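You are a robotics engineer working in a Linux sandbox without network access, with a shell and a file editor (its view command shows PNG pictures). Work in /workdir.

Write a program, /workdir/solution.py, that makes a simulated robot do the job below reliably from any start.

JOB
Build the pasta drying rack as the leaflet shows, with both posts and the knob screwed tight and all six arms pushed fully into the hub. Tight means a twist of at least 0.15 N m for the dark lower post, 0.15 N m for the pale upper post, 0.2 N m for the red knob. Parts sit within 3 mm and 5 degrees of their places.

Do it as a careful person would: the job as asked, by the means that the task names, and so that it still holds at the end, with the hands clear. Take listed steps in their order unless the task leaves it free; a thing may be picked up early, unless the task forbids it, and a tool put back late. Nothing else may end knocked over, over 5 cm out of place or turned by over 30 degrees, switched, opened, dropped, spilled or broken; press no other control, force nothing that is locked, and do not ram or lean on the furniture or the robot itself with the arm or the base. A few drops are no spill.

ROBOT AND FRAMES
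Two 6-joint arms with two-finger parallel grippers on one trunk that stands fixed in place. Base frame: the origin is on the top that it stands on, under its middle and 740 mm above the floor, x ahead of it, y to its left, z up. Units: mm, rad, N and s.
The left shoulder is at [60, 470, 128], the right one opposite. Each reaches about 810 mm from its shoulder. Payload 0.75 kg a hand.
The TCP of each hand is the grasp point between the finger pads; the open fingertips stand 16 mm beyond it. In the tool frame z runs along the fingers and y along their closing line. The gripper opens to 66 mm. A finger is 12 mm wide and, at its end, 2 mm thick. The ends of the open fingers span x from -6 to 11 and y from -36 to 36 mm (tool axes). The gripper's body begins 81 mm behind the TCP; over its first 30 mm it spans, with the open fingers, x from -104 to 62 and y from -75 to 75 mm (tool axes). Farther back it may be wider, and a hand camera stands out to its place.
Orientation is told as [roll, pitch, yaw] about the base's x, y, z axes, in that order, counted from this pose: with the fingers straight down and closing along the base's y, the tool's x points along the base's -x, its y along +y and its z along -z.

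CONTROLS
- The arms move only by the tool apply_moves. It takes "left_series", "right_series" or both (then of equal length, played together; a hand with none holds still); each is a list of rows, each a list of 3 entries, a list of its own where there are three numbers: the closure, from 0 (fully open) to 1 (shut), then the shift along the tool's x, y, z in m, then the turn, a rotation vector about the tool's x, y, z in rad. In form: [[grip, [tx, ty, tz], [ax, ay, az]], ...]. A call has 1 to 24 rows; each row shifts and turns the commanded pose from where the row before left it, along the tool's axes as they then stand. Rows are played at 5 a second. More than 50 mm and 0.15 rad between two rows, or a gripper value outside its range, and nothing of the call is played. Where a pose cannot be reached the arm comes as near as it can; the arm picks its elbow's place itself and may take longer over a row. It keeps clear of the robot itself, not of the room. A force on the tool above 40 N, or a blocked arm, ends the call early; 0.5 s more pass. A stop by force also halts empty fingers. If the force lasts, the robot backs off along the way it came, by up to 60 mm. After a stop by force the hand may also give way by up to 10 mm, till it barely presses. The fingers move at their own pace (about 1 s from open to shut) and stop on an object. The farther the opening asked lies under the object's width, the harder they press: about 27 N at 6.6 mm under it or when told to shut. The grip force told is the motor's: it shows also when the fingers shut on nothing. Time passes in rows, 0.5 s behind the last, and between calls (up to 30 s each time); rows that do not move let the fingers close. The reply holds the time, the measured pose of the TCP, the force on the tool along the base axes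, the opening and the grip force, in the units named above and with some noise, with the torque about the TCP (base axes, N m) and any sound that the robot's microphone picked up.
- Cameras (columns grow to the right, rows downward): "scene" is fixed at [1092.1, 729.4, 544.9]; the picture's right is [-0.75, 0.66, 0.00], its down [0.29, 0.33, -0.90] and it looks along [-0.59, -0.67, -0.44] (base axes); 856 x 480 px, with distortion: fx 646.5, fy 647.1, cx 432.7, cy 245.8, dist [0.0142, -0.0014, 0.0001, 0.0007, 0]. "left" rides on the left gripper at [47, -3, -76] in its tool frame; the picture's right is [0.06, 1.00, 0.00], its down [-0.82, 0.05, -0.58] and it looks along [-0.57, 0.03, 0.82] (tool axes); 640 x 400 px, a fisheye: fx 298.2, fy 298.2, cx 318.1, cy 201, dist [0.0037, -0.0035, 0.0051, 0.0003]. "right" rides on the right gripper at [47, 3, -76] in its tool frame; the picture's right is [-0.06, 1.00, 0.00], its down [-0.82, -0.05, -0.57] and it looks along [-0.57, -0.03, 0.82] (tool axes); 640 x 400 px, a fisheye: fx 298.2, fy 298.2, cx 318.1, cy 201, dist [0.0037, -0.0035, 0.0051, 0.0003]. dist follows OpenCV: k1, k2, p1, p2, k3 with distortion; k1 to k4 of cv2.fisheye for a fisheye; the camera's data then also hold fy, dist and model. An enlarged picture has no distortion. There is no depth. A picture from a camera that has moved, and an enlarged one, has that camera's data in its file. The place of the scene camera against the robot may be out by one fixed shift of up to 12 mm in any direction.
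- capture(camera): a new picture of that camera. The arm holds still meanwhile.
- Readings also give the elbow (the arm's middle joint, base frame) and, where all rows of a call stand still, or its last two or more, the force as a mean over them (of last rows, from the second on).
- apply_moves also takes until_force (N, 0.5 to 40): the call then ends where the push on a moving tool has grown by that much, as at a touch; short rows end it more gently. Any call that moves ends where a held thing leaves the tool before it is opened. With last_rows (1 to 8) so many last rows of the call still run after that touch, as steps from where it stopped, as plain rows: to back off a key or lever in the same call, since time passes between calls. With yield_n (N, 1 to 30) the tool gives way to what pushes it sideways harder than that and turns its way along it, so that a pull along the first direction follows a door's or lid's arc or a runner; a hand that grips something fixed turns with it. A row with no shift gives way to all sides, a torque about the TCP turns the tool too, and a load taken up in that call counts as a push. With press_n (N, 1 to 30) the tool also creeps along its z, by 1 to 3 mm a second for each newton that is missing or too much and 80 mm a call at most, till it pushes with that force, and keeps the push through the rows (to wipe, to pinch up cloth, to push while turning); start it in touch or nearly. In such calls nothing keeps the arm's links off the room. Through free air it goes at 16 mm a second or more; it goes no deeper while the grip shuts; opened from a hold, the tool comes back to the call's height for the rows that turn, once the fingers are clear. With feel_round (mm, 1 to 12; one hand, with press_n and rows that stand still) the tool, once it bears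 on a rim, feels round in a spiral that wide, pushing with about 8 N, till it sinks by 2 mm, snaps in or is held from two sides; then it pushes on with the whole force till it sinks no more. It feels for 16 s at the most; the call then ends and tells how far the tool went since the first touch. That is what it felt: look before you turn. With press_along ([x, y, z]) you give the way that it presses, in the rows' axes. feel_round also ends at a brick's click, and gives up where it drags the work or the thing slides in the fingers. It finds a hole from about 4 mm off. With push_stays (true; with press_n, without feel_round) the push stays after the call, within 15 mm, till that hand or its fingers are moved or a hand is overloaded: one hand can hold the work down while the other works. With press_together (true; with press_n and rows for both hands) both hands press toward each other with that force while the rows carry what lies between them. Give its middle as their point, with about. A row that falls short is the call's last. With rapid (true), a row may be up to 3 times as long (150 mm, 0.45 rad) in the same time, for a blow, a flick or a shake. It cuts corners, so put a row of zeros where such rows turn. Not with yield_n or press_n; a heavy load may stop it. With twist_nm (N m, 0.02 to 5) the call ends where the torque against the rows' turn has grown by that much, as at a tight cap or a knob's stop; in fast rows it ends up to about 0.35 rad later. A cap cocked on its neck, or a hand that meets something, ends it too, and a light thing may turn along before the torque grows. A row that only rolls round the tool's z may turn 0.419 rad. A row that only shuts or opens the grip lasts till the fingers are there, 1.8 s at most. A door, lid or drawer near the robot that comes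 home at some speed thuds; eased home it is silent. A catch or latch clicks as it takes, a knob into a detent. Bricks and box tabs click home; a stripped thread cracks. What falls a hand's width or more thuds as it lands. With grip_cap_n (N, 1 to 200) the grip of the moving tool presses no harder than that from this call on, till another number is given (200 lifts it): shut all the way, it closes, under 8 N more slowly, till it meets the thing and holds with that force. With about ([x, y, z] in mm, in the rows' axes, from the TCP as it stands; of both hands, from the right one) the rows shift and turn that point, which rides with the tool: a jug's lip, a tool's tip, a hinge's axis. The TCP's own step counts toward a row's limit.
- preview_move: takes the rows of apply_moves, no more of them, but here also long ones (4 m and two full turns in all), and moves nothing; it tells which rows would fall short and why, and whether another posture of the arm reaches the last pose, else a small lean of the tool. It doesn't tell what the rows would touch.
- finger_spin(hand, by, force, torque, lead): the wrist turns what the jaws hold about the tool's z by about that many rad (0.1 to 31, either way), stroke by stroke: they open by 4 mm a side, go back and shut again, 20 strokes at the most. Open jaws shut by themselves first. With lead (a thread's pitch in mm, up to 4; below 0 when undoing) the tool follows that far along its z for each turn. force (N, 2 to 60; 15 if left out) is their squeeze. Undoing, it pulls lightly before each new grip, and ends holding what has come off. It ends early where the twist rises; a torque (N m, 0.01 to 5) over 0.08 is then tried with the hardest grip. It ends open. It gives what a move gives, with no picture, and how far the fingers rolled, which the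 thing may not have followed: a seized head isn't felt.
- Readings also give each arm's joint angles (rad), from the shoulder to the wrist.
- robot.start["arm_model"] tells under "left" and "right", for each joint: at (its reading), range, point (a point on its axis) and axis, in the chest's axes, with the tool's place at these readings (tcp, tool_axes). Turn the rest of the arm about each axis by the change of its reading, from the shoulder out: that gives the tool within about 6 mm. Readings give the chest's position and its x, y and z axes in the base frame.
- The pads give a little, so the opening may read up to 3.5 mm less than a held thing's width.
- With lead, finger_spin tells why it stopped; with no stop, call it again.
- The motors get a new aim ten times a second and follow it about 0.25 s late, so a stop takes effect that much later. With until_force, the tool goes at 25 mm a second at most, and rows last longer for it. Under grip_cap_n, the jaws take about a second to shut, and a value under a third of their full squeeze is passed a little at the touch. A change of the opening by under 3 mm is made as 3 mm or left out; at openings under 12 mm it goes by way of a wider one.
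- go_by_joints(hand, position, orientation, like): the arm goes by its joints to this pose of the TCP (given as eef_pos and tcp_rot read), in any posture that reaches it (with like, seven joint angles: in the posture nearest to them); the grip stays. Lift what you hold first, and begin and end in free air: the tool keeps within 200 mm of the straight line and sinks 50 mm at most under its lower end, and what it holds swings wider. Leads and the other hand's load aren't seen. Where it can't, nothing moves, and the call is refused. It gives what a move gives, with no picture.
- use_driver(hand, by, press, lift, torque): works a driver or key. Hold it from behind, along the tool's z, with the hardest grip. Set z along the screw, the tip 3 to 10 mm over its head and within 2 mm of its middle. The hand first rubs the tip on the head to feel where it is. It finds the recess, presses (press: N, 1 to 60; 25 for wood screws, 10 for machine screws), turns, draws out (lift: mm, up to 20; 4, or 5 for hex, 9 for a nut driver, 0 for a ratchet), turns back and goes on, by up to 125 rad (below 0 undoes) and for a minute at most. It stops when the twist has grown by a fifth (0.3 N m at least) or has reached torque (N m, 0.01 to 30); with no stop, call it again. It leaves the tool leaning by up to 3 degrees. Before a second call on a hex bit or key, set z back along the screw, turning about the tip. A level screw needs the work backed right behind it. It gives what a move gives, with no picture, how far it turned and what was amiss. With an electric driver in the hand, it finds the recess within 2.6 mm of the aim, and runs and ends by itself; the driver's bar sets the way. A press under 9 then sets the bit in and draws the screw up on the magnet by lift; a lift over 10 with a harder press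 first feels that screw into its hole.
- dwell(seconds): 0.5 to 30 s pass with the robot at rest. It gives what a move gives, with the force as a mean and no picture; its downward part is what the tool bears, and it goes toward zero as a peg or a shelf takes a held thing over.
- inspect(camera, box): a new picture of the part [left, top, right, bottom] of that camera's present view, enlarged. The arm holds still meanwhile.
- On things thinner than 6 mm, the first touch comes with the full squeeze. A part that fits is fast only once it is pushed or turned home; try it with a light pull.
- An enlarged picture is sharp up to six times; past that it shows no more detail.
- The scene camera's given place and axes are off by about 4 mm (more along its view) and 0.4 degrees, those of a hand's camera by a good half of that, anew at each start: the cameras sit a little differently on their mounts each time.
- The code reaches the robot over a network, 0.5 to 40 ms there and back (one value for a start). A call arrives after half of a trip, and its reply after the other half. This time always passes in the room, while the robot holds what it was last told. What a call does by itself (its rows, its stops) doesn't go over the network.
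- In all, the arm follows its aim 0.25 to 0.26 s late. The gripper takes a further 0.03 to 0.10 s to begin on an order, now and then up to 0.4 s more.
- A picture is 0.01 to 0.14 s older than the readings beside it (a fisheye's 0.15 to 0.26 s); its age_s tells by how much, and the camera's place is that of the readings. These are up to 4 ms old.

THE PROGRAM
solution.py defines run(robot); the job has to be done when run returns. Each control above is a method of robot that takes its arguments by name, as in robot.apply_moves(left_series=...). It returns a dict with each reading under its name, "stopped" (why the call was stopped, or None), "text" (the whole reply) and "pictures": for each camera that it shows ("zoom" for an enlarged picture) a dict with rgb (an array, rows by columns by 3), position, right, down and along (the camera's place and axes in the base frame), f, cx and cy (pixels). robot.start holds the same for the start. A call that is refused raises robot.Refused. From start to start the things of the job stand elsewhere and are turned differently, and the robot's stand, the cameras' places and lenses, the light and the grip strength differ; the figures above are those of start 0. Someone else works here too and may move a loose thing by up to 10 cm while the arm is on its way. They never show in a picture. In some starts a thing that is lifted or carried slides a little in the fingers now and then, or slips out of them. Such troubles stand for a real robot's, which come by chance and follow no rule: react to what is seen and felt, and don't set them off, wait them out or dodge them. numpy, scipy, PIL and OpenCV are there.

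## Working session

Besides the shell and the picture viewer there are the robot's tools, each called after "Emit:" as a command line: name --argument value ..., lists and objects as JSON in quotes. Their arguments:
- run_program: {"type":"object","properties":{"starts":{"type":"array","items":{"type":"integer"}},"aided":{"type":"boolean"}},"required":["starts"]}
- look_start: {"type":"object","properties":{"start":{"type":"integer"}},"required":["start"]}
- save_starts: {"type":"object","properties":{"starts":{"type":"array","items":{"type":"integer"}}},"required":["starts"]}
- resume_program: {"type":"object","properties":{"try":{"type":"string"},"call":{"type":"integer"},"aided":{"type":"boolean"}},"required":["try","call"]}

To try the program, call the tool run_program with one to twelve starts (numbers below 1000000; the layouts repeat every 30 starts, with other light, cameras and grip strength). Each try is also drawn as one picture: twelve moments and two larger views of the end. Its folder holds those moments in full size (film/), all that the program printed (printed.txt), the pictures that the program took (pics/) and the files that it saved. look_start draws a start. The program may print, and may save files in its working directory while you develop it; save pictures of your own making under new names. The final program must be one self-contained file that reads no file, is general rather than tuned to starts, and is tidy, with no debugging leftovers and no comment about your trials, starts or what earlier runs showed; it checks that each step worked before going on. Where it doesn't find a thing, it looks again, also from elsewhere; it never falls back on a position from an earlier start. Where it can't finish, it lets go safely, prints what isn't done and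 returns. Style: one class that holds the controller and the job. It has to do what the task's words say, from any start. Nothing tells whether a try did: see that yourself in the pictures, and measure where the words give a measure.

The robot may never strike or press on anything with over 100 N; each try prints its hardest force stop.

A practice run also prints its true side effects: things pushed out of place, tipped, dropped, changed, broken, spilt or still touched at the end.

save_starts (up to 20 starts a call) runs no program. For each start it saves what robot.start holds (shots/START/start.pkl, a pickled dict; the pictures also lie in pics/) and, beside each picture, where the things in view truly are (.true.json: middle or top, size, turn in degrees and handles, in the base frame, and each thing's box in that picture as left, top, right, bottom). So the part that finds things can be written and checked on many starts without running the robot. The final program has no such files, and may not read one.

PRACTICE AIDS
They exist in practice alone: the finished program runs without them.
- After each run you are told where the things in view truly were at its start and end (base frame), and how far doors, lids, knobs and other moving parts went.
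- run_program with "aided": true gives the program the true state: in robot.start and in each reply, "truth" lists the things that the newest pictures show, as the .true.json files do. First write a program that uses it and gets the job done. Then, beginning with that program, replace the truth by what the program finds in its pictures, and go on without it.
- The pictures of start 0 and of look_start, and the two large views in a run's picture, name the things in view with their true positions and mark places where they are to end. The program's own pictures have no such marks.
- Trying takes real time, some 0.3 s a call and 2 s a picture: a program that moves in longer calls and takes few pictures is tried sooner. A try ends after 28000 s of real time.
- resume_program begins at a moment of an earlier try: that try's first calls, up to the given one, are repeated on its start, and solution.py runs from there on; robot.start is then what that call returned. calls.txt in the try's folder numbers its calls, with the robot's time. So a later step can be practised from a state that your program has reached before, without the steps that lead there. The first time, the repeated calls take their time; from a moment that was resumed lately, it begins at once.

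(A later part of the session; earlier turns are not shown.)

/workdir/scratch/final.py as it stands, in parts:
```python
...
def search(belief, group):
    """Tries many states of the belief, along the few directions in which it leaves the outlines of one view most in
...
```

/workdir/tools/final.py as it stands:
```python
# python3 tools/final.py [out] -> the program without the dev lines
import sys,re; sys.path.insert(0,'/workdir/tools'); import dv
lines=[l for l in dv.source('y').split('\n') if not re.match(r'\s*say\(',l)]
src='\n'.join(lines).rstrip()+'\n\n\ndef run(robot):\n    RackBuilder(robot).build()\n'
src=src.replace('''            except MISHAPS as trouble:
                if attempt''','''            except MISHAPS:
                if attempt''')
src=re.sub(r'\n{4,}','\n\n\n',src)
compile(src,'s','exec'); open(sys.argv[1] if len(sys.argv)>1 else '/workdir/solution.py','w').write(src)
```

```bash
cd /workdir; sed -n 246,316p runs/031_start124/log.txt | grep -v "  look" | cut -c1-200; sed -n 92,106p src/f_grasps.py; for s in runs/031_start*; do echo $s $(grep -c "squeezed" $s/log.txt) $(grep "squeezed" $s/log.txt | sed 's/.*rolls//' | tr -d '\n'); done
```

```text
[521] PAIR 2 102.76 yaws [12.0, 35.0, -1.0, 42.0, -122.0] rel [23.0, -36.0, 43.0, -164.0] knob-pale -121.00
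[527] grasp arm ('right', np.float64(2.0), np.int64(12), np.float64(36.0), 110, array([-10.16,  -0.  ,  10.79]), array([-0.34, -0.13, -0.93]))
[545] grasp arm ('left', np.float64(0.5), np.int64(12), np.float64(36.0), 70, array([-10.16,   0.  ,   5.79]), array([-0.34, -0.  , -0.94]))
[578] try right 5 5.50 wiggle 0 roll 0 [-0.01  0.32  5.15] [440.19  10.32 215.  ]
[593] try left 2 5.50 wiggle 0 roll 0 [0.34 0.31 4.64] [440.06   8.86 214.76]
[603] squeezed [array([0.1, 0.2, 7.4]), array([-0.2,  0.4,  7.2])] [439.79   9.47 214.77] rolls [0. 0.]
[612] left in hub [439.8   9.9 214.6] yaw 102.4 depth [8.6 7.4] off80 [-0.9 -0.4] [ 0.6 -1.2] |F| [8, 13]
[625] push [6. 6.] [0.23 0.4 ] [ 9.95 11.11] [9, 16] across [[-2.8, -0.6, 0.8], [-1.8, -0.4, 2.3]] off [1.78 1.75]
[626] push [8.5 8.5] [3.45 1.07] [ 9.95 11.11] [10, 16] across [[0.7, 0.2, 0.8], [-1.3, -0.3, 2.0]] off [1.59 3.18]
[627] push [8.5 8.5] [3.85 1.14] [ 9.95 11.11] [17, 17] across [[0.5, 0.1, 0.7], [-1.1, -0.2, 1.7]] off [1.69 4.42]
[628] push [11. 11.] [7.88 1.64] [ 9.95 11.11] [21, 12] across [[2.1, 0.5, -2.2], [-0.8, -0.2, 1.4]] off [0.38 5.41]
[629] push [11. 11.] [9.46 1.13] [ 9.95 11.11] [25, 13] across [[0.8, 0.2, -1.3], [-1.0, -0.2, 1.6]] off [1.09 6.52]
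[630] push [13.5 13.5] [9.64 1.23] [ 9.95 11.11] [24, 16] across [[-0.2, -0.0, -0.8], [-0.8, -0.2, 1.5]] off [1.37 7.56]
[631] push [16. 16.] [10.14  1.02] [ 9.95 11.11] [26, 18] across [[-0.8, -0.2, -0.8], [0.0, 0.0, 1.5]] off [1.64 8.33]
[632] push [18.5 18.5] [11.26  4.27] [ 9.95 11.11] [31, 19] across [[-1.4, -0.3, 0.6], [1.3, 0.3, 1.0]] off [1.4  8.51]
[633] push [18.5 18.5] [12.67  7.52] [ 9.95 11.11] [32, 24] across [[-2.1, -0.5, -0.5], [1.4, 0.3, -2.6]] off [2.5  6.76]
[634] push [18.5 18.5] [12.97  9.15] [ 9.95 11.11] [28, 28] across [[-2.2, -0.5, -0.7], [1.1, 0.2, -4.4]] off [3.83 4.08]
[635] push [18.5 18.5] [13.09  8.91] [ 9.95 11.11] [23, 24] across [[-1.9, -0.4, -0.5], [0.9, 0.2, -4.4]] off [4.98 1.62]
[636] push [18.5 21. ] [12.77  9.49] [ 9.95 11.11] [26, 23] across [[-2.2, -0.5, 0.1], [-2.3, -0.5, -4.9]] off [6.18 3.25]
[637] push [18.5 23.5] [12.53  9.83] [ 9.95 11.11] [23, 23] across [[-1.3, -0.3, 2.1], [-1.8, -0.4, -2.2]] off [6.65 4.92]
[638] push [18.5 26. ] [12.34 10.16] [ 9.95 11.11] [22, 26] across [[-1.0, -0.2, 2.7], [-2.0, -0.4, 1.7]] off [7.25 5.44]
[639] push [18.5 27.5] [12.07 10.48] [ 9.95 11.11] [23, 27] across [[-0.9, -0.2, 2.9], [-2.0, -0.4, 2.0]] off [8.13 6.29]
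[649] pushed hub [439.4   8.9 214.5] yaw 103.1 depth [18.2 19.2] off80 [-1.2 -2.3] [ 0.6 -0.2] |F| [5, 9]
    """How awkward the handiest grip of an upright axis is at each of the points."""
    tools = np.array([pose(p) for p in points])[:, None, None, None] @ CONES[:, :, ::3]
    return (joints_for(arm, tools)[1].min((2, 3)) + (TILTS / 32) ** 2).min(1)


# The spot on the side of the shut fingers that pushes on a wooden arm's end; the most force (N) that drives it home, and
# the force that keeps it in while it is gripped.
PUSHER, PUSH, KEEP_IN = np.array([-5.2, 0.0, 1.0]), 33.5, 6.0
# The spot between the pads that grips a wooden arm on the rack, and how far from the hub's axis it does so.
PINCH, PINCH_REACH = np.array([PAD_X, 0.0, 2.0]), 115.0
# The bearing of the hole that the left hand fills; rolls about a wooden arm's axis, of itself and (degrees) of the hand.
FACING, TWIST_STEP = rad(100), rad(27)
ROLLS, LEANS = rad(np.arange(-180, 180, 3)), np.arange(-60, 61, 10)
# The depth (mm) at which a wooden arm's end is past the chamfer of its hole, and the way to that end as it is held.
ENTERED, INWARD = 3.3, turn(EY * rad(20)) @ -EX
runs/031_start100 3 [0. 0.] [0. 0.] [0. 0.]
runs/031_start101 3 [0. 0.] [0. 0.] [0. 0.]
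runs/031_start104 3 [0. 0.] [0. 0.] [0. 0.]
runs/031_start120 3 [0. 0.] [0. 0.] [0. 0.]
runs/031_start123 3 [0. 0.] [0. 0.] [0. 0.]
runs/031_start124 4 [0. 0.] [0. 0.] [0. 0.] [0. 0.]
runs/031_start129 6 [0. 0.] [-27. 0.] [-27. 0.] [-27. 0.] [0. 0.] [0. 0.]
runs/031_start132 3 [0. 0.] [0. 0.] [0. 0.]
runs/031_start133 3 [0. 0.] [0. 0.] [0. 0.]
runs/031_start38 3 [0. 0.] [0. 0.] [0. 0.]
runs/031_start67 3 [0. 0.] [0. 0.] [0. 0.]
runs/031_start95 3 [0. 0.] [0. 3.] [0. 3.]
```

```bash
cd /workdir; for s in runs/031_start* runs/030_start*; do echo $s $(grep "let go" $s/log.txt | sed 's/.*off80//; s/|F.*//' | tr -d '\n'); done
```

```text
runs/031_start100 [1.1 0.1] [2.2 2.3] [-0.1 0.6] [ 0.1 -0.3] [1.1 0.6] [0.5 0.9] [-0.1 0.4] [0.6 0.3]
runs/031_start101 [0.2 0.9] [-0.6 -0.1] [0.5 0.2] [-0.3 0.5] [-0. 0.5] [-0.4 0.3]
runs/031_start104 [0.4 0.3] [-0.6 -0.6] [-0.1 0.1] [-0.6 -0.2] [0.4 0.3] [-0.5 0.4]
runs/031_start120 [ 0.4 -0.2] [1. 1.6] [-0. 0.2] [0.3 0.2] [0.4 0.2] [0.3 0.4] [-0.2 0.5] [ 0.2 -0. ]
runs/031_start123 [ 0. -0.] [-0.4 1. ] [0.3 0.1] [0.4 2. ] [-0.6 0.6] [-0.2 0.4] [ 0. -0.4] [-0.3 -0.2]
runs/031_start124 [-0.8 0.5] [ 1.9 -2.9] [-0.2 -0.6] [ 0.1 -3.2] [-0.4 0.7] [ 0.2 -2.9] [0.3 0.5] [ 0.2 -3.3] [-0.1 -0.1] [ 0.3 -3.2] [ 0.5 -0.6] [ 0.4 -3.5] [ 0.4 -0.4] [ 0.1 -2.6] [ 0.4 -0.4] [0.1 0.5] [-0.2 0.1] [-0.9 0.9] [-0. 0.6] [-0.4 0.2]
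runs/031_start129 [0.3 0.9] [0.2 0.5] [0.4 0.8] [ 0.1 -0. ] [0.4 0.4] [0.2 0.6]
runs/031_start132 [0.2 0.1] [-0.8 -0.1] [0.6 0.4] [-0.3 -0. ] [-0.5 -0.3] [0.4 0.1]
runs/031_start133 [0.6 0.8] [0.6 0. ] [-0.1 0.9] [-0.1 0.6] [-0. 0.5] [0.6 0.1]
runs/031_start38 [ 0.3 -0.1] [-0. -0.1] [0.3 0.3] [-0.3 1.4] [0.2 0.5] [0.1 0.6]
runs/031_start67 [1.6 1.1] [1.2 1.4] [-0. 0.3] [ 0.5 -0.3] [1.7 1.1] [1. 2.1] [-0.2 0.2] [ 0.7 -0. ] [0. 0.1] [-0.2 -0.1]
runs/031_start95 [-0.3 0.6] [-0.4 -0.2] [0. 0.7] [-0.7 -0.7] [ 0.1 -0.1] [-0.4 -0.2]
runs/030_start100 [ 0.8 -0.1] [0.7 1.3] [0.6 0.2] [0.4 3.8] [0.3 0.7] [-0.2 1. ] [0.4 0.1] [-0. -0.3]
runs/030_start101
runs/030_start104 [ 1. -0.7] [-0. 0.5] [ 0.4 -1.7] [ 0.1 -0. ] [ 0.5 -0.2] [0.1 0.1]
runs/030_start106 [ 0.3 -0.4] [-0.3 0.6] [1.1 0.2] [0.4 0.6] [ 0. -0.1] [0.1 0.1]
runs/030_start107 [-0.3 0. ] [-0.5 0.3] [0.6 0.5] [-0.1 -0.1] [-0.4 -0.2] [-0.4 0.4]
runs/030_start109 [ 0.2 -0. ] [0.4 0.2] [ 0.7 -0.7] [0.2 0.6] [-0.1 -0.2] [-0.2 0. ]
runs/030_start38 [ 0.2 -0.1] [-0.4 0.5] [ 0.4 -0. ] [ 0.2 -0.2] [0.5 0.5] [-0.5 -0. ]
runs/030_start61 [ 0. -0.1] [0.2 0.4] [0.7 0.4] [-0.4 0.5] [0.4 0.6] [-0.1 0.3]
runs/030_start66 [0.2 0.6] [0. 0.1] [0.6 0. ] [-0. 0.8] [0. 0.1] [ 0.3 -0.3]
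runs/030_start67 [1. 0.6] [ 0.7 -3.6] [-0.8 0.2] [-0.5 -4.4] [ 0.1 -0.5] [-0.1 -5. ] [-0.2 -0. ] [-0.2 0.5] [ 1.1 -0.2] [ 1.1 -0.3] [0.4 0.1] [ 0.7 -2.4] [0.7 0.1] [ 1.3 -3.1] [ 0.7 -0.4] [ 0.8 -3.5] [ 0.5 -0.6] [ 0.6 -1.1]
runs/030_start92 [ 0.8 -0.4] [0. 0.3] [ 0.7 -0.9] [0.3 0.1] [0.1 0.6] [-0.4 -0.2]
runs/030_start95
```

```bash
cd /workdir; python3 tools/final.py scratch/final.py; cat > tools/lint.py <<'E'
import ast,sys,re,builtins,collections
src=open(sys.argv[1]).read(); tree=ast.parse(src)
words=collections.Counter(re.findall(r'[A-Za-z_]\w*',src))
top=set()
for n in tree.body:
    if isinstance(n,(ast.FunctionDef,ast.ClassDef)): top.add(n.name)
    elif isinstance(n,ast.Assign):
        for t in n.targets:
            for m in ast.walk(t):
                if isinstance(m,ast.Name): top.add(m.id)
    elif isinstance(n,(ast.Import,ast.ImportFrom)):
        for a in n.names: top.add(a.asname or a.name)
loads=collections.Counter(n.id for n in ast.walk(tree) if isinstance(n,ast.Name) and isinstance(n.ctx,ast.Load))
print('unused top',[t for t in top if not loads[t]])
attrs=collections.Counter(n.attr for n in ast.walk(tree) if isinstance(n,ast.Attribute) and isinstance(n.ctx,ast.Load))
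for c in tree.body:
    if isinstance(c,ast.ClassDef):
        print('unused methods',[f.name for f in c.body if isinstance(f,ast.FunctionDef) and not attrs[f.name] and f.name!='__init__'])
print('attrs only stored',{n.attr for n in ast.walk(tree) if isinstance(n,ast.Attribute) and isinstance(n.ctx,ast.Store) and not attrs[n.attr]})
print('record fields unread',{k.arg for n in ast.walk(tree) if isinstance(n,ast.Call) and getattr(n.func,'id','')=='Record' for k in n.keywords if k.arg and not attrs[k.arg]})
for f in ast.walk(tree):
    if isinstance(f,ast.FunctionDef):
        st={n.id for n in ast.walk(f) if isinstance(n,ast.Name) and isinstance(n.ctx,ast.Store)}|{a.arg for g in ast.walk(f) if isinstance(g,(ast.FunctionDef,ast.Lambda)) for a in g.args.args+([g.args.vararg] if g.args.vararg else [])+([g.args.kwarg] if g.args.kwarg else [])}|{g.name for g in ast.walk(f) if isinstance(g,ast.FunctionDef) and g is not f}|{h.name for h in ast.walk(f) if isinstance(h,ast.ExceptHandler) and h.name}
        ld={n.id for n in ast.walk(f) if isinstance(n,ast.Name) and isinstance(n.ctx,ast.Load)}
        u=st-ld-{'_','self'}
        if u: print('unused in',f.name,u)
        if f.col_offset<=4 and (f.col_offset==0 or f in tree.body[-2].body):
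            und=ld-st-top-set(dir(builtins))
            if und: print('UNDEFINED in',f.name,und)
for i,l in enumerate(src.split('\n')):
    if len(l)>128: print('long',i+1,len(l),l.strip()[:60])
    if re.search(r'\b(say|open|pickle|truth|print|traceback|checkpoint)\(|truth|\b(trial|start \d|run \d|TODO|debug)',l): print('look',i+1,l.strip())
print(len(src.split('\n')),'lines')
E
python3 tools/lint.py scratch/final.py
```

```text
unused top ['run']
unused methods []
attrs only stored {'torque'}
record fields unread {'tag'}
UNDEFINED in persist {'tries'}
long 817 133 + [(1, s, side * np.interp(s, (0.2, 0.65), (33, 5)), 20) for
long 825 131 joints = np.stack([arm.shoulder + 0 * elbow, elbow, *(tools[
long 962 129 return [np.vstack([spun(seat @ pose(r=turn(EZ * (FACING + ra
long 1310 132 room = np.minimum(room, cKDTree(others[other_margin == radiu
long 1487 130 return [part("finger", arm.joints, link(pose([0, side * arm.
long 1871 132 costs = [ease_at(arm, site + np.outer(heights, EZ)) for arm,
long 2216 130 ends[norm(ends - arm.joints.at[:3, 3], axis=1) < 110]])) for
look 2607 print("The drying rack is built.")
look 2609 print(f"Stopped, as {trouble}. Not fitted: {', '.join(undone)}.")
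look 2613 print(f"The hands are not clear, as {trouble}.")
2618 lines
```

```bash
cd /workdir; cat src/l_look.py src/g_find.py
```

```text
    # ------------------------------------------------------------ looking

    def make_camera(self, name, carriers, carrier_pose, shift, tilt):
        lens = make_view(self.robot.start["pictures"][name])
        mount = link(inv(carrier_pose) @ lens.told, self.belief)
        blur(mount, shift, tilt)
        return Record(name=name, links=carriers + [mount], lens=lens, table=table_colour(lens))

    def picture(self, camera, points=None, border=6.0):
        """A camera's whole picture, or an enlarged one of the points with a border (mm); None if they are out of it."""
        if points is None:
            view = make_view(self.call("capture", camera=camera.name)["pictures"][camera.name])
            if camera.table is None:
                camera.table = table_colour(view)
        else:
            box = self.box_round(camera, points, border)
            if box is None:
                return None
            view = make_view(self.call("inspect", camera=camera.name, box=box)["pictures"]["zoom"])
        view.links = camera.links
        return read_picture(view, self.scene.table if camera.table is None else camera.table)

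    @staticmethod
    def box_round(camera, points, border):
        lens, at = camera.lens, chained(camera.links)
        pixels = project(lens, at, points)
        shown = in_picture(lens, pixels) & (unit(points - at[:3, 3]) @ at[:3, 2] > 0.55)
        if shown.mean() < 0.15:
            return None
        size = np.array(lens.rgb.shape[1::-1], float)
        low, high = pixels[shown].min(0), pixels[shown].max(0)
        extent = high - low + 2 * border * lens.focal / np.median(norm(points[shown] - at[:3, 3], axis=1))
        if lens.model == "fisheye":
            extent = np.full(2, np.clip(extent.max(), 100, 340))
        else:
            extent = size * np.clip((extent / size).max(), 1 / 6, 1)
        corner = np.clip((low + high - extent) / 2, 0, size - extent)
        return np.r_[corner, corner + extent].round().astype(int).tolist()

    def belief_now(self):
        """Allows for what the arms' errors may have become since the last look; returns the belief's state then."""
        for arm in self.arms:
            let_wander(arm.joints, 0.95 * np.exp(-norm((arm.q - arm.last_seen) * [1, 1, 1, 1, 1, 0.3]) / 0.7))
            arm.last_seen = arm.q.copy()
        for camera in (self.scene, self.left.camera, self.right.camera):
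            blur(camera.links[-1], 0.04, 0.005)
        return snapshot(self.belief)

    def go_back_to(self, state):
        restore(self.belief, state)
        self.place_parts()

    def look(self, bodies, views):
        """Fits the bodies to the views, leaving out those that the views contradict; returns those that were seen."""
        views, bodies, state = [view for view in views if view is not None], list(bodies), self.belief_now()
        while bodies and views:
            fit(self.belief, views, bodies, self.screens())
            doubted = [b for b in bodies if not confirmed(b) and b.support[:, 1].max() >= 14]
            if not doubted:
                return [b for b in bodies if confirmed(b)]
            worst = min(doubted, key=lambda b: b.support[:, 0].sum() / (b.support[:, 1].sum() + 40))
            bodies.remove(worst)
            self.go_back_to(state)
        return []

    def sees(self, body, views, with_them=()):
        return body in self.look([body, *with_them], views)

    @staticmethod
    def fingers(arm):
        return [part("finger", arm.joints, link(pose([0, side * arm.opening / 2, 0], np.diag([1, side, 1])))) for side in (-1, 1)]

    def screens(self):
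        """All that is known to stand in the cameras' way."""
        return self.parts + self.fixtures + self.fingers(self.left) + self.fingers(self.right)

    def calibrate_mount(self, arm):
        """The fingertips in the hand's own picture tell where its camera sits."""
        fingers = self.fingers(arm)
        tips = np.vstack([apply(finger.at, FINGERTIP) for finger in fingers])
        return len(self.look(fingers, [self.picture(arm.camera, tips)])) == 2

    def find(self, body, swept, others=(), tries=8, keep=False):
        """Seeks a thing wherever it may rest in the swept views; the other views help to check it. If it is not found,
        it counts as lost, unless it is to be kept where it was."""
        links, present = body.links, [body.at] * self.knows(body)
        self.forget(body)
        known, views = self.parts + self.fixtures, [view for view in [*swept, *others] if view is not None]
        state, best = snapshot(self.belief), (0.0, None)
        for at in present + guesses([view for view in swept if view is not None], body.kind, known, tries):
            reset(body.links[0], at)
            body.at = at
            allow_for_rest(body, 10.0)
            fit(self.belief, views, [body], known)
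            good, shown = body.support.sum(0)
            gain, points = np.sum([colour_gain(view, body, known) for view in views], axis=0)
            score = good / (shown + 10) * gain / (points + 10)
            free = all(distance(other, middle(body)) > 2 for other in known
                       if other not in self.rack[1:] and (other.kind != "tray" or body.kind == "tray"))
            if confirmed(body) and free and good > 0.5 * shown and score > max(best[0], 0.35):
                best = (score, snapshot(self.belief))
            self.go_back_to(state)
        if best[1] is not None:
            restore(self.belief, best[1])
        elif keep:
            body.links = links
        else:
            return False
        self.remember(body)
        return True

    def remember(self, body):
        (self.parts if body.kind in NAMES else self.fixtures).append(body)
        self.place_parts()

    def forget(self, body):
        body.links = body.links[-1:]
        self.parts, self.fixtures = ([b for b in things if b is not body] for things in (self.parts, self.fixtures))

    def knows(self, body):
        return body in self.parts + self.fixtures

    def lookouts(self, arm):
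        """Postures from which a hand's camera overlooks its half of the table."""
        places = [(340, 420, 250, 0, -10), (410, 300, 235, -60, -12), (500, 470, 220, -120, 12), (400, 400, 215, 45, 0)]
        return [inverse(arm, pose([x, y * arm.side, z], turn(EZ * rad(yaw * arm.side)) @ turn(EY * rad(pitch)) @ DOWN))[0]
                for x, y, z, yaw, pitch in places]

    def look_on(self, arm, point):
        """Takes a free hand to where its camera sees a point past the other arm, and across the scene camera's line of
        sight; tells whether there is such a place."""
        mount, beside = arm.camera.links[-1].at[:3, 3], unit((chained(self.scene.links)[:3, 3] - point) * [1, 1, 0])
        tools, costs = [], []
        for yaw in (yaw for yaw in rad(np.arange(0, 360, 12)) if abs(heading(yaw) @ beside) < 0.8):
            for slope, pitch in rad([(20, 20), (20, 35), (30, 10), (30, 25), (40, 15)]):
                axes, way = turn(EZ * yaw) @ turn(-EY * pitch) @ DOWN, heading(yaw) * np.cos(slope) - EZ * np.sin(slope)
                for length in (220, 270, 330):
                    tools.append(pose(point - way * length - axes @ mount, axes))
                    costs.append(4 * (way @ beside) ** 2 + length / 120 + 2 * slope)
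        postures, reach = joints_for(arm, np.array(tools))
        blocks, radii = arm_points(arm.other, arm.other.q, arm.other.opening)
        marks = point + np.outer([-25, 0, 15], EZ)
        for i in np.argsort(costs + reach)[:np.isfinite(reach).sum()]:
            eye = apply(tools[i], mount)
            rays = np.linspace(marks, np.tile(eye, (3, 1)), 30)[3:].reshape(-1, 3)
            if ((cKDTree(rays).query(blocks)[0] > radii + 12).all() and not hidden(marks, eye, self.fixtures).any()
                    and self.clearances(arm, [postures[i]], FULL_OPENING)[0] > 35):
                arm.asked = FULL_OPENING
                self.travel(arm, postures[i])
                return True
        return False

    def far_views(self, depth=(300, 690)):
        """The scene camera's enlarged pictures of the table's whole width, between two values of x."""
        return [self.picture(self.scene, np.array([[x, y, z] for x in depth for y in stretch for z in (0, 110)], float))
                for stretch in ((130, 480), (-170, 170), (-480, -130))]

    def survey(self):
        """Finds everything on the table. Seeing the same things from all sides also tells each arm's errors."""
        for arm in self.arms:
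            self.take_bearings(arm)
            self.calibrate_mount(arm)
            self.park(arm)
        whole, far = self.picture(self.scene), self.far_views()
        landmarks = [self.foot, *self.trays, self.leaflet]
        for body in landmarks:
            self.find(body, [whole], far)
        for arm in self.arms:
            for index, q in enumerate(self.lookouts(arm)):
                self.travel(arm, q)
                view = self.picture(arm.camera)
                trays = [b for b in self.trays if self.knows(b) and b.at[1, 3] * arm.side > 0]
                self.look(trays + [b for b in self.parts if index > 0 and (b.kind != "arm" or index > 1)], [view])
                for body in landmarks[:3] + [self.dark, self.hub, self.knob, self.pale] * (index > 0):
                    if not self.knows(body):
                        self.find(body, [view], far)
                for tray in trays * (index == 1):
                    self.lay_dowels(tray, [view, *far])
            self.park(arm)
        if self.find(self.leaflet, [whole], far):
            self.left.leaflet = self.right.leaflet = self.leaflet

    def lay_dowels(self, tray, views):
        """Expects a wooden arm in each of a tray's cradles."""
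        dowels = [b for b in self.dowels if not self.knows(b)][:3]
        for x, dowel in zip(CRADLES_X, dowels):
            reset(dowel.links[0], pose([x, 0, CRADLE_Z], frame(EY, EZ)))
            blur(dowel.links[0], (1.0, 5.0, 0.3), (0.2, 0.2, 0.7))
            dowel.links = tray.links + dowel.links
            self.remember(dowel)
        self.look(dowels, views)

# ---------------------------------------------------------------- finding things on the table

# The stretch of the table (x from, x to, y to either side) in which each kind is sought.
GROUNDS = {"foot": (330, 680, 280), "tray": (400, 640, 480), "leaflet": (220, 380, 240)}
TABLE = (170, 674, 476)


def lying(kind, angle):
    """The pose of a part on its side, with its middle over the origin and its top that way."""
    height, way = {"dark": 16.5, "pale": 14.2, "knob": 17, "hub": 30, "arm": 6}[kind], heading(angle)
    return pose(EZ * height - way * sum(SPAN[kind][:2]) / 2, frame(way, EZ))


def resting_poses(kind):
    """The poses in which a thing can rest on the table, with its middle over the origin."""
    if kind in ("tray", "leaflet"):
        return [pose(r=turn(EZ * rad(a))) for a in (range(-42, 43, 6) if kind == "tray" else range(-20, 21, 4))]
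    spins = [turn(EZ * rad(a)) for a in (range(0, 60, 15) if kind == "hub" else [0])]
    poses = [pose(r=r) for r in spins if kind != "arm"]
    if kind in ("knob", "hub"):
        poses += [pose(EZ * SPAN[kind][1], r @ DOWN) for r in spins]
    if kind != "foot":
        step = {"dark": 12, "pale": 10, "knob": 30, "hub": 20, "arm": 6}[kind]
        poses += [lying(kind, rad(a)) for a in range(0, 180 if kind == "arm" else 360, step)]
    return poses


def floor_under(bodies, point):
    return max([TRAY_FLOOR for b in bodies if b.kind == "tray" and tray_distance(apply(inv(b.at), point)) < 0]
               + [SEATS["dark"][0] for b in bodies if b.kind == "foot" and norm((b.at[:3, 3] - point)[:2]) < 72], default=0.0)


def allow_for_rest(body, shift):
    """Makes a newly found thing as unsure as its way of resting leaves it."""
    upright = abs(body.at[2, 2]) > 0.9
    spin = 0 if upright and body.kind not in ("hub", "tray", "leaflet") else 5
    lift = 5.0 if not upright else 0.8 if body.kind == "leaflet" else 0.3
    blur(body.links[-1], (shift, shift, lift), (lift, lift, spin), about=middle(body))


def unclaimed(view, kind, known):
    """The chance of a kind's colour at each pixel, but for where known things of that colour or the leaflet are."""
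    chance, camera = view.chance[COLOUR_OF[kind]].copy(), chained(view.links)
    for body in known:
        if COLOUR_OF[body.kind] == COLOUR_OF[kind] or body.kind == "leaflet":
            edge = apply(body.at, outline(body.kind, apply(inv(body.at), camera[:3, 3]), 6.0).point)
            if (unit(edge - camera[:3, 3]) @ camera[:3, 2]).min() > 0.1:
                hull = cv2.convexHull(project(view, camera, edge).round().astype(np.int32))
                cv2.fillConvexPoly(chance, hull, 0.15)
    return chance


def sweep(view, kind, known):
    """Lays a kind's outline, in each resting pose, wherever a view shows its colour. Returns (score, pose) pairs."""
    camera, chance = chained(view.links), unclaimed(view, kind, known)
    start, end, side = GROUNDS.get(kind, TABLE)
    cell, step = 56.0, 0.8 * min(THICKNESS[kind], 10)
    shifts = np.mgrid[-cell / 2:cell / 2:step, -cell / 2:cell / 2:step, 0:1].reshape(3, -1).T
    poses, found = resting_poses(kind), []
    for place in np.mgrid[start:end + cell / 2:cell, -side:side + cell / 2:cell, 0:1].reshape(3, -1).T:
        place = place + EZ * floor_under(known, place) * (kind not in GROUNDS)
        centres = project(view, camera, place + shifts + EZ * 15)
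        tinted = sample(chance, centres) * in_picture(view, centres) > 0.5
        if unit(place - camera[:3, 3]) @ camera[:3, 2] < 0.4 or tinted.sum() * step ** 2 < 130:
            continue
        for at in (shifted(rest, place) for rest in poses):
            body = part(kind, link(at))
            seen = visible_outline(view, body, [body], 9.0)
            if seen is None or seen.share < 0.3:
                continue
            seen = thinned(seen, 40)
            world = apply(at, seen.point)
            pixel = project(view, camera, world)
            slopes = [(project(view, camera, world + 14 * e) - project(view, camera, world - 14 * e)) / 28 for e in (EX, EY)]
            at_shifts = pixel + np.tensordot(shifts[:, :2], np.array(slopes), 1)
            depth = seen.normal * max(0.6 * min(THICKNESS[kind], 10) * seen.scale, 1.5)
            gain = (sample(chance, at_shifts - depth) - sample(chance, at_shifts + depth)) * in_picture(view, at_shifts)
            score = gain.sum(1) / max(len(pixel), 20)
            found.append((score.max(), shifted(at, shifts[score.argmax()])))
    return [pair for pair in found if pair[0] > 0.18]


def guesses(views, kind, known, count):
    """The likeliest different poses of a thing of this kind."""
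    best = []
    for _, at in sorted((pair for view in views for pair in sweep(view, kind, known)), key=lambda pair: -pair[0]):
        if len(best) < count and all(norm(at[:3, 3] - old[:3, 3]) > min(0.5 * bound(kind), 25) or at[:3, 2] @ old[:3, 2] < 0.85
                                     for old in best):
            best.append(at)
    return best


def colour_gain(view, body, known):
    """By how much a body's colour is likelier just within its outline than just beyond, and over how many points."""
    seen = visible_outline(view, body, [body, *known])
    if seen is None:
        return 0.0, 0
    use = seen.rim & (seen.material != "steel")
    depth = seen.normal[use] * max(2.5 * seen.scale, 2.0)
    within, beyond = (material_chance(view, seen.material[use], seen.pixel[use] + side * depth) for side in (-1, 1))
    return float((within - beyond).sum()), use.sum()
```

```bash
cd /workdir; grep -n "torque" src/*.py tools/hooks.py | cut -c1-160; grep -n "tag" src/*.py | cut -c1-170; for n in 817 825 962 1310 1487 1871 2216; do sed -n "$((n-2)),$((n+1))p" scratch/final.py; echo ---; done; awk 'length>120' scratch/final.py | wc -l
```

```text
src/k_robot.py:55:            arm.torque = np.array(reply[arm.name + "_torque"])
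src/p_rack.py:221:        say('  end', arm.joints.at[:3, 3] - tools[-1][:3, 3], 'T', arm.torque, 'F', arm.force, arm.opening)
src/b_shapes.py:49:    """A body at the end of a chain of links. Its tag makes it equal to itself alone."""
src/b_shapes.py:50:    return Record(tag=object(), kind=kind, links=list(links), at=chained(links))
# Balls that fill the arm: link (upper arm, forearm, wrist), share of its length, offset to the side, radius.
BONES = np.array([(0, s, side, 20) for s in np.linspace(0.2, 1, 11) for side in (-33, 0, 33)]
                 + [(1, s, side * np.interp(s, (0.2, 0.65), (33, 5)), 20) for s in np.linspace(0.08, 0.56, 7) for side in (-1, 0, 1)]
                 + [(1, s, 0, 31) for s in np.linspace(0.64, 1, 5)] + [(2, s, 0, 40) for s in (0.33, 0.66, 1)])
---
    waist = about_z(q[..., 0])
    elbow = arm.shoulder + (waist @ about_y(q[..., 1] + arm.lean))[..., 2] * arm.upper
    joints = np.stack([arm.shoulder + 0 * elbow, elbow, *(tools[..., :3, 3] - tools[..., :3, 2] * d for d in (arm.hand, 120))], -2)
    index, share = BONES[:, 0].astype(int), BONES[:, 1:2]
---
    if kind != "hub":
        return [spun(seat, 48)]
    return [np.vstack([spun(seat @ pose(r=turn(EZ * (FACING + rad(off)))), 6) for off in (-most, most)]) for most in (0, 10, 20)]

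---
        others, other_margin = np.vstack(others), np.concatenate(other_margins)
        for radius in np.unique(other_margin):
            room = np.minimum(room, cKDTree(others[other_margin == radius]).query(points, distance_upper_bound=110)[0] - radius - 3)
        return (room - margin).min(1)
---
    @staticmethod
    def fingers(arm):
        return [part("finger", arm.joints, link(pose([0, side * arm.opening / 2, 0], np.diag([1, side, 1])))) for side in (-1, 1)]

---
    def site_cost(self, site):
        """How awkward the work on a rack at this site would be."""
        costs = [ease_at(arm, site + np.outer(heights, EZ)) for arm, heights in ((self.left, (200, 290)), (self.right, (100, 300)))]
        spokes = [ease_at(arm, [site + EZ * 227 + heading(rad(a)) * 130 * arm.side for a in (50, 110)]) for arm in self.arms]
---
            ends = np.array([self.outer_end(hole) + EZ * z for hole in holes for z in (-14, 14)]).reshape(-1, 3)
            views = [self.picture(arm.camera, np.vstack([window, apply(arm.joints.at, [0, 0, 10]),
                                                         ends[norm(ends - arm.joints.at[:3, 3], axis=1) < 110]])) for arm in arms]
            views = [view for view in views + [self.picture(self.scene, wide, 10.0)] if view]
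---
44
```

```bash
cd /workdir; cat src/b_shapes.py src/e_arm.py
```

```text
# ---------------------------------------------------------------- the parts' shapes

def stud(base, top):
    return [(3.8, base, "steel"), (3.8, top - 1.0, "steel"), (3.0, top, "steel"), (0, top, "steel")]


def lathe(material, points, tip=()):
    return [(r, z, material) for r, z in points] + list(tip)


# Turned profiles (radius, height, material of the stretch that ends there), bottom to top.
PROFILES = {
    "foot": lathe("marble", [(0, 3), (80, 3), (80, 21.5), (77.5, 24), (3.8, 24)], stud(24, 37)[1:]),
    "dark": lathe("dark", [(0, 0), (17, 0), (17, 15), (14.5, 23), (14.5, 88), (16, 94), (16, 100), (3.8, 100)],
                  stud(100, 113)[1:]),
    "pale": lathe("pale", [(0, 0), (13.5, 0), (13.5, 15), (12, 22), (12, 82), (15, 88), (15, 90), (6, 90), (6, 123),
                           (4.5, 124.5), (3.8, 124.5)], stud(124.5, 137)[1:]),
    "knob": lathe("red", [(0, 0), (12, 0), (12, 12.5), (17, 16), (17, 28), (12, 33), (0, 33)]),
    "hub": lathe("dark", [(30, 26), (15, 26), (15, 36), (6.5, 36), (6.5, 30)]),
    "arm": lathe("pale", [(0, -70), (4.9, -70), (6, -68.8), (6, 68.8), (4.9, 70), (0, 70)]),
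}
HUB_FLAT, HUB_SIDE, HOLE_Z, HOLE_MOUTH, HOLE_DEPTH = 30.0, 26.0, 13.0, 7.8, 18.5
HOLES = np.array([heading(rad(60 * k)) for k in range(6)])
TRAY_HALF, TRAY_CORNER, TRAY_RIM, TRAY_FLOOR = np.array([140.0, 110.0]), 16.0, 13.2, 5.0
SPAN = {"foot": (0, 37, 80), "dark": (0, 113, 17), "pale": (0, 137, 15), "knob": (0, 33, 17), "hub": (0, 36, 35),
        "arm": (-70, 70, 6), "tray": (0, TRAY_RIM, 175), "finger": (0, 16, 12), "leaflet": (0, 265, 250)}
THICKNESS = {"foot": 15, "dark": 8, "pale": 6, "knob": 8, "hub": 8, "arm": 4, "tray": 15, "finger": 3, "leaflet": 5}
ROUGHNESS = {"tray": 2.0, "leaflet": 2.5, "foot": 0.3}
NAMES = {"foot": "foot", "dark": "lower post", "pale": "upper post", "hub": "hub", "knob": "knob", "arm": "wooden arm"}
CRADLES_X, CRADLE_Z = (-4, 46, 96), 23.0
LEAFLET_HALF, LEAFLET_DEPTH, LEAFLET_LENGTH, LEAFLET_EDGE = 211.0, 193.0, 302.0, np.array([0, 0, 5.0])
LEAFLET_UP, LEAFLET_OUT = np.array([-0.5, 0, 0.866]), np.array([0.866, 0, 0.5])
# Cylinders (radius, bottom, top) that together enclose each part.
CYLINDERS = {"foot": [(80, 0, 24), (4, 24, 37)], "dark": [(17, 0, 23), (14.5, 23, 88), (16, 88, 100), (4, 100, 113)],
             "pale": [(13.5, 0, 22), (12, 22, 82), (15, 82, 90), (6, 90, 137)], "knob": [(12, 0, 14), (17, 14, 33)],
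             "hub": [(34.6, 0, 26), (15, 26, 36)], "arm": [(6, -70, 70)]}
COLOUR_OF = {"foot": "marble", "dark": "dark", "pale": "pale", "knob": "red", "hub": "dark", "arm": "pale",
             "tray": "blue", "finger": "black", "leaflet": "marble"}
# The corners of a fingertip as its own camera sees them, with y counted from the pad.
FINGERTIP = np.array([(12.9, 8.9, -2.7), (9.6, 1.2, 14.25), (9.35, 0.0, 14.8), (-0.4, 0.0, 14.55), (-6.3, 1.3, -2.7)])
# Sections through a finger (z, x from and to, y to and from), and the planes round each stretch between two of them.
FINGER_SECTIONS = np.array([(-70, -30, 30, 42, 9), (-40, -29, 29, 33, 6.2), (-3, -6.5, 13, 9, 2), (15, -0.5, 9.5, 1.5, 1)])
FINGER_SOLIDS = [ConvexHull([(x, y, row[0]) for row in pair for x in row[1:3] for y in row[3:]]).equations
                 for pair in zip(FINGER_SECTIONS, FINGER_SECTIONS[1:])]


def part(kind, *links):
    """A body at the end of a chain of links. Its tag makes it equal to itself alone."""
    return Record(tag=object(), kind=kind, links=list(links), at=chained(links))


def middle(body):
    low, high, _ = SPAN[body.kind]
    return apply(body.at, [0, 0, (low + high) / 2])


def bound(kind):
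    low, high, radius = SPAN[kind]
    return float(np.hypot((high - low) / 2, radius))


def tray_distance(p):
    d = np.abs(p[..., :2]) - TRAY_HALF + TRAY_CORNER
    return norm(np.maximum(d, 0), axis=-1) + np.minimum(d.max(-1), 0) - TRAY_CORNER


def cylinder_distance(p, radius, low, high):
    d = np.stack([np.hypot(p[..., 0], p[..., 1]) - radius, np.abs(p[..., 2] - (low + high) / 2) - (high - low) / 2], -1)
    return norm(np.maximum(d, 0), axis=-1) + np.minimum(d.max(-1), 0)


def distance(body, points):
    """How far the points lie outside a body, in mm."""
    p = apply(inv(body.at), points)
    x, y, z = np.moveaxis(p, -1, 0)
    if body.kind == "leaflet":
        d = np.stack([(p - LEAFLET_EDGE) @ LEAFLET_OUT, np.abs(y) - LEAFLET_HALF, z - SPAN["leaflet"][1],
                      -x - LEAFLET_DEPTH], -1)
        return norm(np.maximum(d, 0), axis=-1) + np.minimum(d.max(-1), 0)
    if body.kind == "tray":
        edge = tray_distance(p)
        rim = np.hypot(edge + 2, np.maximum(z + 2 - TRAY_RIM, 0)) - 2
        cradles = np.stack([np.abs((np.clip(x, -28, 120) + 29) % 50 - 25) + np.abs(x - np.clip(x, -28, 120)) - 10,
                            np.abs(np.abs(y) - 45) - 4, z - CRADLE_Z], -1)
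        peg = cylinder_distance(p - [-90, 55 * np.sign(body.at[1, 3]), 0], 3.5, 0, 20)
        return np.min([rim, np.maximum(edge, z - TRAY_FLOOR), norm(np.maximum(cradles, 0), axis=-1), peg], axis=0)
    return np.min([cylinder_distance(p, *piece) for piece in CYLINDERS[body.kind]], axis=0)


def skin(kind):
    """Points all over a part, in its own frame."""
    around = np.array([heading(rad(30 * k)) for k in range(12)])
    return np.vstack([around[::1 if radius > 10 else 3] * radius + EZ * z for radius, low, high in CYLINDERS[kind]
                      for z in np.linspace(low, high, int((high - low) / 14) + 2)])


def inside(kind, p, depth):
    """Which points (in the part's own frame) lie that deep within it."""
    z = p[..., 2]
    low, high, _ = SPAN[kind]
    within = (z > low + depth) & (z < high - depth)
    if kind == "tray":
        return within & (tray_distance(p) < -depth) & ((z < TRAY_FLOOR - depth) | (tray_distance(p) > depth - 4))
    r = np.hypot(p[..., 0], p[..., 1])
    if kind == "hub":
        flat = np.abs(p @ HOLES[:3].T).max(-1)
        return within & (r > 6.5 + depth) & (((flat < HUB_FLAT - depth) & (z < HUB_SIDE - depth)) | (r < 15 - depth))
    radii, heights = np.array([row[:2] for row in PROFILES[kind][1:-1]]).T
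    heights = heights + 1e-4 * np.arange(len(heights))
    return within & (r < np.minimum(np.interp(z - depth, heights, radii), np.interp(z + depth, heights, radii)) - depth)


def line_points(a, b, outward, step):
    n = max(1, int(norm(b - a) / step))
    s = (np.arange(n) + 0.5) / n
    return a + s[:, None] * (b - a), np.tile(unit(b - a), (n, 1)), np.tile(outward, (n, 1))


def ring(radius, step):
    n = int(np.clip(2 * np.pi * radius / step, 10, 160))
    a = (np.arange(n) + 0.5) * 2 * np.pi / n
    return np.column_stack([np.cos(a), np.sin(a), 0 * a]), np.column_stack([-np.sin(a), np.cos(a), 0 * a])


def lathe_outline(profile, eye, step):
    rz = np.array([row[:2] for row in profile], float)
    along = unit(np.diff(rz, axis=0))
    normal = np.column_stack([along[:, 1], -along[:, 0]])
    reach, bearing = np.hypot(eye[0], eye[1]), azimuth(eye)
    for i, (nr, nz) in enumerate(normal):
        if nr < 0.3 or norm(rz[i + 1] - rz[i]) < 2.5:
            continue
        c = (nr * rz[i, 0] - nz * (eye[2] - rz[i, 1])) / (nr * reach + 1e-9)
        for side in (-1, 1) if abs(c) < 1 else ():
            e = heading(bearing + side * np.arccos(c))
            ends = [e * r + EZ * z for r, z in rz[i:i + 2]]
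            yield *line_points(*ends, e * nr + EZ * nz, step), True, profile[i + 1][2]
    for i in range(1, len(rz) - 1):
        bend = along[i - 1, 0] * along[i, 1] - along[i - 1, 1] * along[i, 0]
        if rz[i, 0] < 2 or bend <= 0:
            continue
        e, tangent = ring(rz[i, 0], step)
        p = e * rz[i, 0] + EZ * rz[i, 1]
        faces = [e * nr + EZ * nz for nr, nz in normal[i - 1:i + 1]]
        front = [(face * unit(eye - p)).sum(1) for face in faces]
        rim = (front[0] > 0) != (front[1] > 0)
        crease = (np.minimum(*front) > 0.12) & (bend > 0.5)
        for keep, is_rim in ((rim, True), (crease, False)):
            yield p[keep], tangent[keep], (faces[0] + faces[1])[keep], is_rim, profile[i][2]


def hub_outline(eye, step):
    corners = [heading(rad(60 * k - 30)) * HUB_FLAT / np.cos(rad(30)) for k in range(7)]
    front = HOLES @ eye > HUB_FLAT
    top = EZ * HUB_SIDE
    for k in range(6):
        a, b, out = corners[k], corners[k + 1], HOLES[k]
        edges = [(a, b, out - EZ, eye[2] < 0), (a + top, b + top, out + EZ, eye[2] > HUB_SIDE),
                 (a, a + top, out + HOLES[k - 1], front[k - 1])]
        for start, end, outward, other in edges:
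            if front[k] or other:
                yield *line_points(start, end, outward, step), bool(front[k] != other), "dark"
        centre = out * HUB_FLAT + EZ * HOLE_Z
        if unit(eye - centre) @ out > 0.3:
            e, tangent = ring(HOLE_MOUTH, step * 0.7)
            axes = frame(out, EZ)
            yield centre + e @ axes.T * HOLE_MOUTH, tangent @ axes.T, e @ axes.T, False, "dark"


def tray_outline(eye, step):
    """On the far sides the round rim shows against the table, on the near sides the foot of the wall."""
    bead = 2.0
    inner = TRAY_HALF - TRAY_CORNER
    points, outward = [], []
    for k in range(4):
        centre = np.append(inner * [(1, 1), (-1, 1), (-1, -1), (1, -1)][k], 0)
        following = np.append(inner * [(-1, 1), (-1, -1), (1, -1), (1, 1)][k], 0)
        for a in (22, 45, 68):
            outward.append(heading(rad(90 * k + a)))
            points.append(centre)
        side = line_points(centre, following, heading(rad(90 * k + 90)), step * 1.5)
        points += list(side[0])
        outward += list(side[2])
    outward = np.array(outward)
    p = np.array(points) + outward * (TRAY_CORNER - bead) + EZ * (TRAY_RIM - bead)
    tangent = np.cross(EZ, outward)
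    normal = unit(np.cross(tangent, eye - p))
    normal *= np.sign((normal * outward).sum(1))[:, None]
    near = normal[:, 2:] < -0.15
    yield np.where(near, p * [1, 1, 0] + outward * 1.3 + EZ * 1.5, p + normal * (bead + 0.4)), tangent, normal, True, "blue"


def leaflet_outline(step):
    corners = [LEAFLET_EDGE + EY * LEAFLET_HALF * side + LEAFLET_UP * LEAFLET_LENGTH * top
               for side, top in ((-1, 0), (1, 0), (1, 1), (-1, 1))]
    for k, outward in enumerate((-LEAFLET_UP, EY, LEAFLET_UP, -EY)):
        yield *line_points(corners[k], corners[(k + 1) % 4], outward, step), True, "marble"


def finger_outline(step):
    for a, b, outward in zip(FINGERTIP, FINGERTIP[1:], (EX, EZ, EZ - EY, -EX - EY)):
        yield *line_points(a, b, outward, step), True, "black"


def outline(kind, eye, step):
    """Points, tangents and outward directions of the edges that show from eye, all in the part's frame."""
    if kind == "tray":
        pieces = list(tray_outline(eye, step))
    elif kind == "leaflet":
        pieces = list(leaflet_outline(step))
    elif kind == "finger":
        pieces = list(finger_outline(step))
    else:
        pieces = list(lathe_outline(PROFILES[kind], eye, step))
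        if kind == "hub":
            pieces += list(hub_outline(eye, step))
    counts = [len(piece[0]) for piece in pieces]
    return Record(point=np.vstack([piece[0] for piece in pieces]), tangent=np.vstack([piece[1] for piece in pieces]),
                  outward=np.vstack([piece[2] for piece in pieces]),
                  rim=np.repeat([piece[3] for piece in pieces], counts),
                  material=np.repeat([piece[4] for piece in pieces], counts))


def hidden(points, eye, bodies):
    """Which points one of the bodies hides from eye."""
    ray, length = unit(eye - points), norm(eye - points, axis=1)
    result = np.zeros(len(points), bool)
    for body in bodies:
        if body.kind == "leaflet":
            far, near = (apply(inv(body.at), p) - LEAFLET_EDGE for p in (points, eye))
            crossing = far + (near - far) * ((far @ LEAFLET_OUT) / ((far - near) @ LEAFLET_OUT))[:, None]
            result |= ((far @ LEAFLET_OUT * np.sign(near @ LEAFLET_OUT) < -2) & (np.abs(crossing[:, 1]) < LEAFLET_HALF)
                       & (np.abs(crossing @ LEAFLET_UP - LEAFLET_LENGTH / 2) < LEAFLET_LENGTH / 2))
            continue
        for planes in FINGER_SOLIDS if body.kind == "finger" else ():
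            far, near = (apply(inv(body.at), p) @ planes[:, :3].T + planes[:, 3] for p in (points, eye))
            crossing = far / (far - near + 1e-9)
            result |= np.where(far >= near, crossing, 0).max(1).clip(0) < np.where(far < near, crossing, 1).min(1).clip(None, 1)
        centre, radius = middle(body), bound(body.kind) + 1
        nearest = ((centre - points) * ray).sum(1)
        half = np.sqrt(np.maximum(radius ** 2 - ((centre - points) ** 2).sum(1) + nearest ** 2, 0))
        start, end = np.maximum(nearest - half, 0.8), np.minimum(nearest + half, length)
        test = (end > start) & ~result
        if body.kind in ("tray", "finger") or not test.any():
            continue
        s = np.linspace(0, 1, 48) ** 1.5
        depth = start[test, None] + (end - start)[test, None] * s
        samples = apply(inv(body.at), points[test, None] + ray[test, None] * depth[..., None])
        result[test] = inside(body.kind, samples, 0.25).any(1)
    return result


# ---------------------------------------------------------------- the arms' kinematics

JOINTS = [0, 1, 3, 4, 5, 6]
JOINT_ERROR, JOINT_WANDER = rad([1.0, 1.0, 1.2, 2.5, 2.5, 3.0]), rad([0.08, 0.12, 0.15, 0.2, 0.2, 0.2])


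def about_y(a):
    c, s, o = np.cos(a), np.sin(a), np.zeros_like(a)
    return np.stack([c, o, s, o, o + 1, o, -s, o, c], -1).reshape(np.shape(a) + (3, 3))


def about_z(a):
    c, s, o = np.cos(a), np.sin(a), np.zeros_like(a)
    return np.stack([c, -s, o, s, c, o, o, o, o + 1], -1).reshape(np.shape(a) + (3, 3))


def make_arm(name, start):
    """Link lengths and conventions of one arm; joint angles are kept with the right arm's signs."""
    told = start["arm_model"][name]
    point, side = np.array(told["point"]), -np.sign(told["axis"][0][2])
    sign = np.array([-side, 1, 1, -side, 1, -side])
    upper = point[3] - point[1]
    return Record(name=name, side=side, sign=sign, leaflet=None, shoulder=point[1] + start["chest position"],
                  upper=norm(upper), fore=norm(point[5] - point[3]), hand=norm(told["tcp"] - point[5]),
                  lean=np.arctan2(upper @ heading(sign[0] * told["at"][0]), upper[2]) - told["at"][1],
                  limits=np.sort(np.array(told["range"])[JOINTS] * sign[:, None], axis=1))


def skeleton(arm, q):
    """Elbow, wrist and tool pose at the joint angles q."""
    waist = about_z(q[0])
    elbow = arm.shoulder + waist @ about_y(q[1] + arm.lean)[:, 2] * arm.upper
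    forearm = waist @ about_y(q[1] + q[2])
    wrist = elbow + forearm[:, 2] * arm.fore
    axes = forearm @ about_z(q[3]) @ about_y(q[4]) @ about_z(q[5])
    return elbow, wrist, pose(wrist + axes[:, 2] * arm.hand, axes)


def forward(arm, q):
    return skeleton(arm, q)[2]


def jacobian(arm, q):
    """Shift and turn of the tool (base axes) per radian of each joint."""
    elbow, wrist, tool = skeleton(arm, q)
    across = about_z(q[0])[:, 1]
    axes = np.array([EZ, across, across, unit(wrist - elbow), (tool[:3, :3] @ about_z(-q[5]))[:, 1], tool[:3, 2]])
    origins = np.array([arm.shoulder, arm.shoulder, elbow, wrist, wrist, wrist])
    return np.vstack([np.cross(axes, tool[:3, 3] - origins).T, axes.T])


def inverse(arm, tools):
    """Joint angles (elbow up, wrist bent down) for tool poses, and by how many mm the wrist could reach farther."""
    d = tools[..., :3, 3] - tools[..., :3, 2] * arm.hand - arm.shoulder
    reach = norm(d, axis=-1)
    waist = np.arctan2(d[..., 1], d[..., 0])
    at_shoulder = np.arccos(np.clip((arm.upper ** 2 + reach ** 2 - arm.fore ** 2) / (2 * arm.upper * reach), -1, 1))
    bend = np.arccos(np.clip((reach ** 2 - arm.upper ** 2 - arm.fore ** 2) / (2 * arm.upper * arm.fore), -1, 1))
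    shoulder = np.arccos(d[..., 2] / reach) - at_shoulder - arm.lean
    elbow = bend + arm.lean
    r = np.swapaxes(about_z(waist) @ about_y(shoulder + elbow), -1, -2) @ tools[..., :3, :3]
    q = np.stack([waist, shoulder, elbow, np.arctan2(r[..., 1, 2], r[..., 0, 2]), np.arccos(np.clip(r[..., 2, 2], -1, 1)),
                  np.arctan2(r[..., 2, 1], -r[..., 2, 0])], -1)
    return q, arm.upper + arm.fore - reach


# Balls that fill the arm: link (upper arm, forearm, wrist), share of its length, offset to the side, radius.
BONES = np.array([(0, s, side, 20) for s in np.linspace(0.2, 1, 11) for side in (-33, 0, 33)]
                 + [(1, s, side * np.interp(s, (0.2, 0.65), (33, 5)), 20) for s in np.linspace(0.08, 0.56, 7) for side in (-1, 0, 1)]
                 + [(1, s, 0, 31) for s in np.linspace(0.64, 1, 5)] + [(2, s, 0, 40) for s in (0.33, 0.66, 1)])
BONE_RADII = BONES[:, 3]


def bones(arm, q, tools):
    waist = about_z(q[..., 0])
    elbow = arm.shoulder + (waist @ about_y(q[..., 1] + arm.lean))[..., 2] * arm.upper
    joints = np.stack([arm.shoulder + 0 * elbow, elbow, *(tools[..., :3, 3] - tools[..., :3, 2] * d for d in (arm.hand, 120))], -2)
    index, share = BONES[:, 0].astype(int), BONES[:, 1:2]
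    return joints[..., index, :] * (1 - share) + joints[..., index + 1, :] * share + waist[..., None, :, 1] * BONES[:, 2:3]


def joints_for(arm, tools):
    """The readings at which the tool truly has these poses, and how awkward each is (infinite if out of reach)."""
    true, spare = inverse(arm, tools)
    q = true - arm.joints.errors[:6] - arm.joints.errors[6:]
    room = np.minimum(q - arm.limits[:, 0], arm.limits[:, 1] - q).min(-1)
    bend = q[..., 4]
    cost = (np.exp(-np.maximum(spare, 0) / 20) * 3 + np.exp(-np.maximum(room, 0) / 0.2) * 2 + 0.25 * q[..., 3] ** 2
            + 0.05 * q[..., 5] ** 2 + np.exp((0.25 - bend) / 0.2) * 2)
    cost = np.where((spare > 2.5) & (room > 0.05) & (bend > 0.25), cost, np.inf)
    near = np.isfinite(cost)
    if arm.leaflet is not None:
        gap = (distance(arm.leaflet, bones(arm, true[near], tools[near])) - BONE_RADII).min(-1)
        cost[near] += np.where(gap > 5, 2 * np.exp(-np.maximum(gap, 0) / 12), np.inf)
    return q, cost


def true_pose(arm, q):
    return forward(arm, q + arm.joints.errors[:6] + arm.joints.errors[6:])


def box_points(low, high, step=18.0):
    axes = [np.linspace(a, b, int(np.ceil((b - a) / step)) + 1) for a, b in zip(low, high)]
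    grid = np.stack(np.meshgrid(*axes), -1).reshape(-1, 3)
    return grid[(np.isclose(grid, low) | np.isclose(grid, high)).any(1)]


def finger_points():
    """Points over one finger, with y counted from its pad."""
    levels = [(z, *(np.interp(z, FINGER_SECTIONS[:, 0], FINGER_SECTIONS[:, k]) for k in (1, 2, 3)))
              for z in (15, 10, 4, -3, -11, -20, -30, -42, -56)]
    return np.unique(np.vstack([box_points((low, 0, z), (high, thick, z), 14.0) for z, low, high, thick in levels]), axis=0)


FINGER = finger_points()
HOUSING = np.vstack([box_points((-30, -72, -105), (30, 72, -72)), box_points((30, -20, -92), (62, 20, -66)),
                     box_points((-104, -25, -135), (-40, 25, -85))])


def arm_points(arm, q, opening):
    """Points over the arm and its hand, and the room (mm) that each needs round it."""
    q = q + arm.joints.errors[:6] + arm.joints.errors[6:]
    tool, finger = forward(arm, q), FINGER + EY * opening / 2
    points = np.vstack([apply(tool, np.vstack([finger, finger * [1, -1, 1], HOUSING])), bones(arm, q, tool)])
    return points, np.r_[np.zeros(2 * len(finger)), np.full(len(HOUSING), 7.0), BONE_RADII]
```

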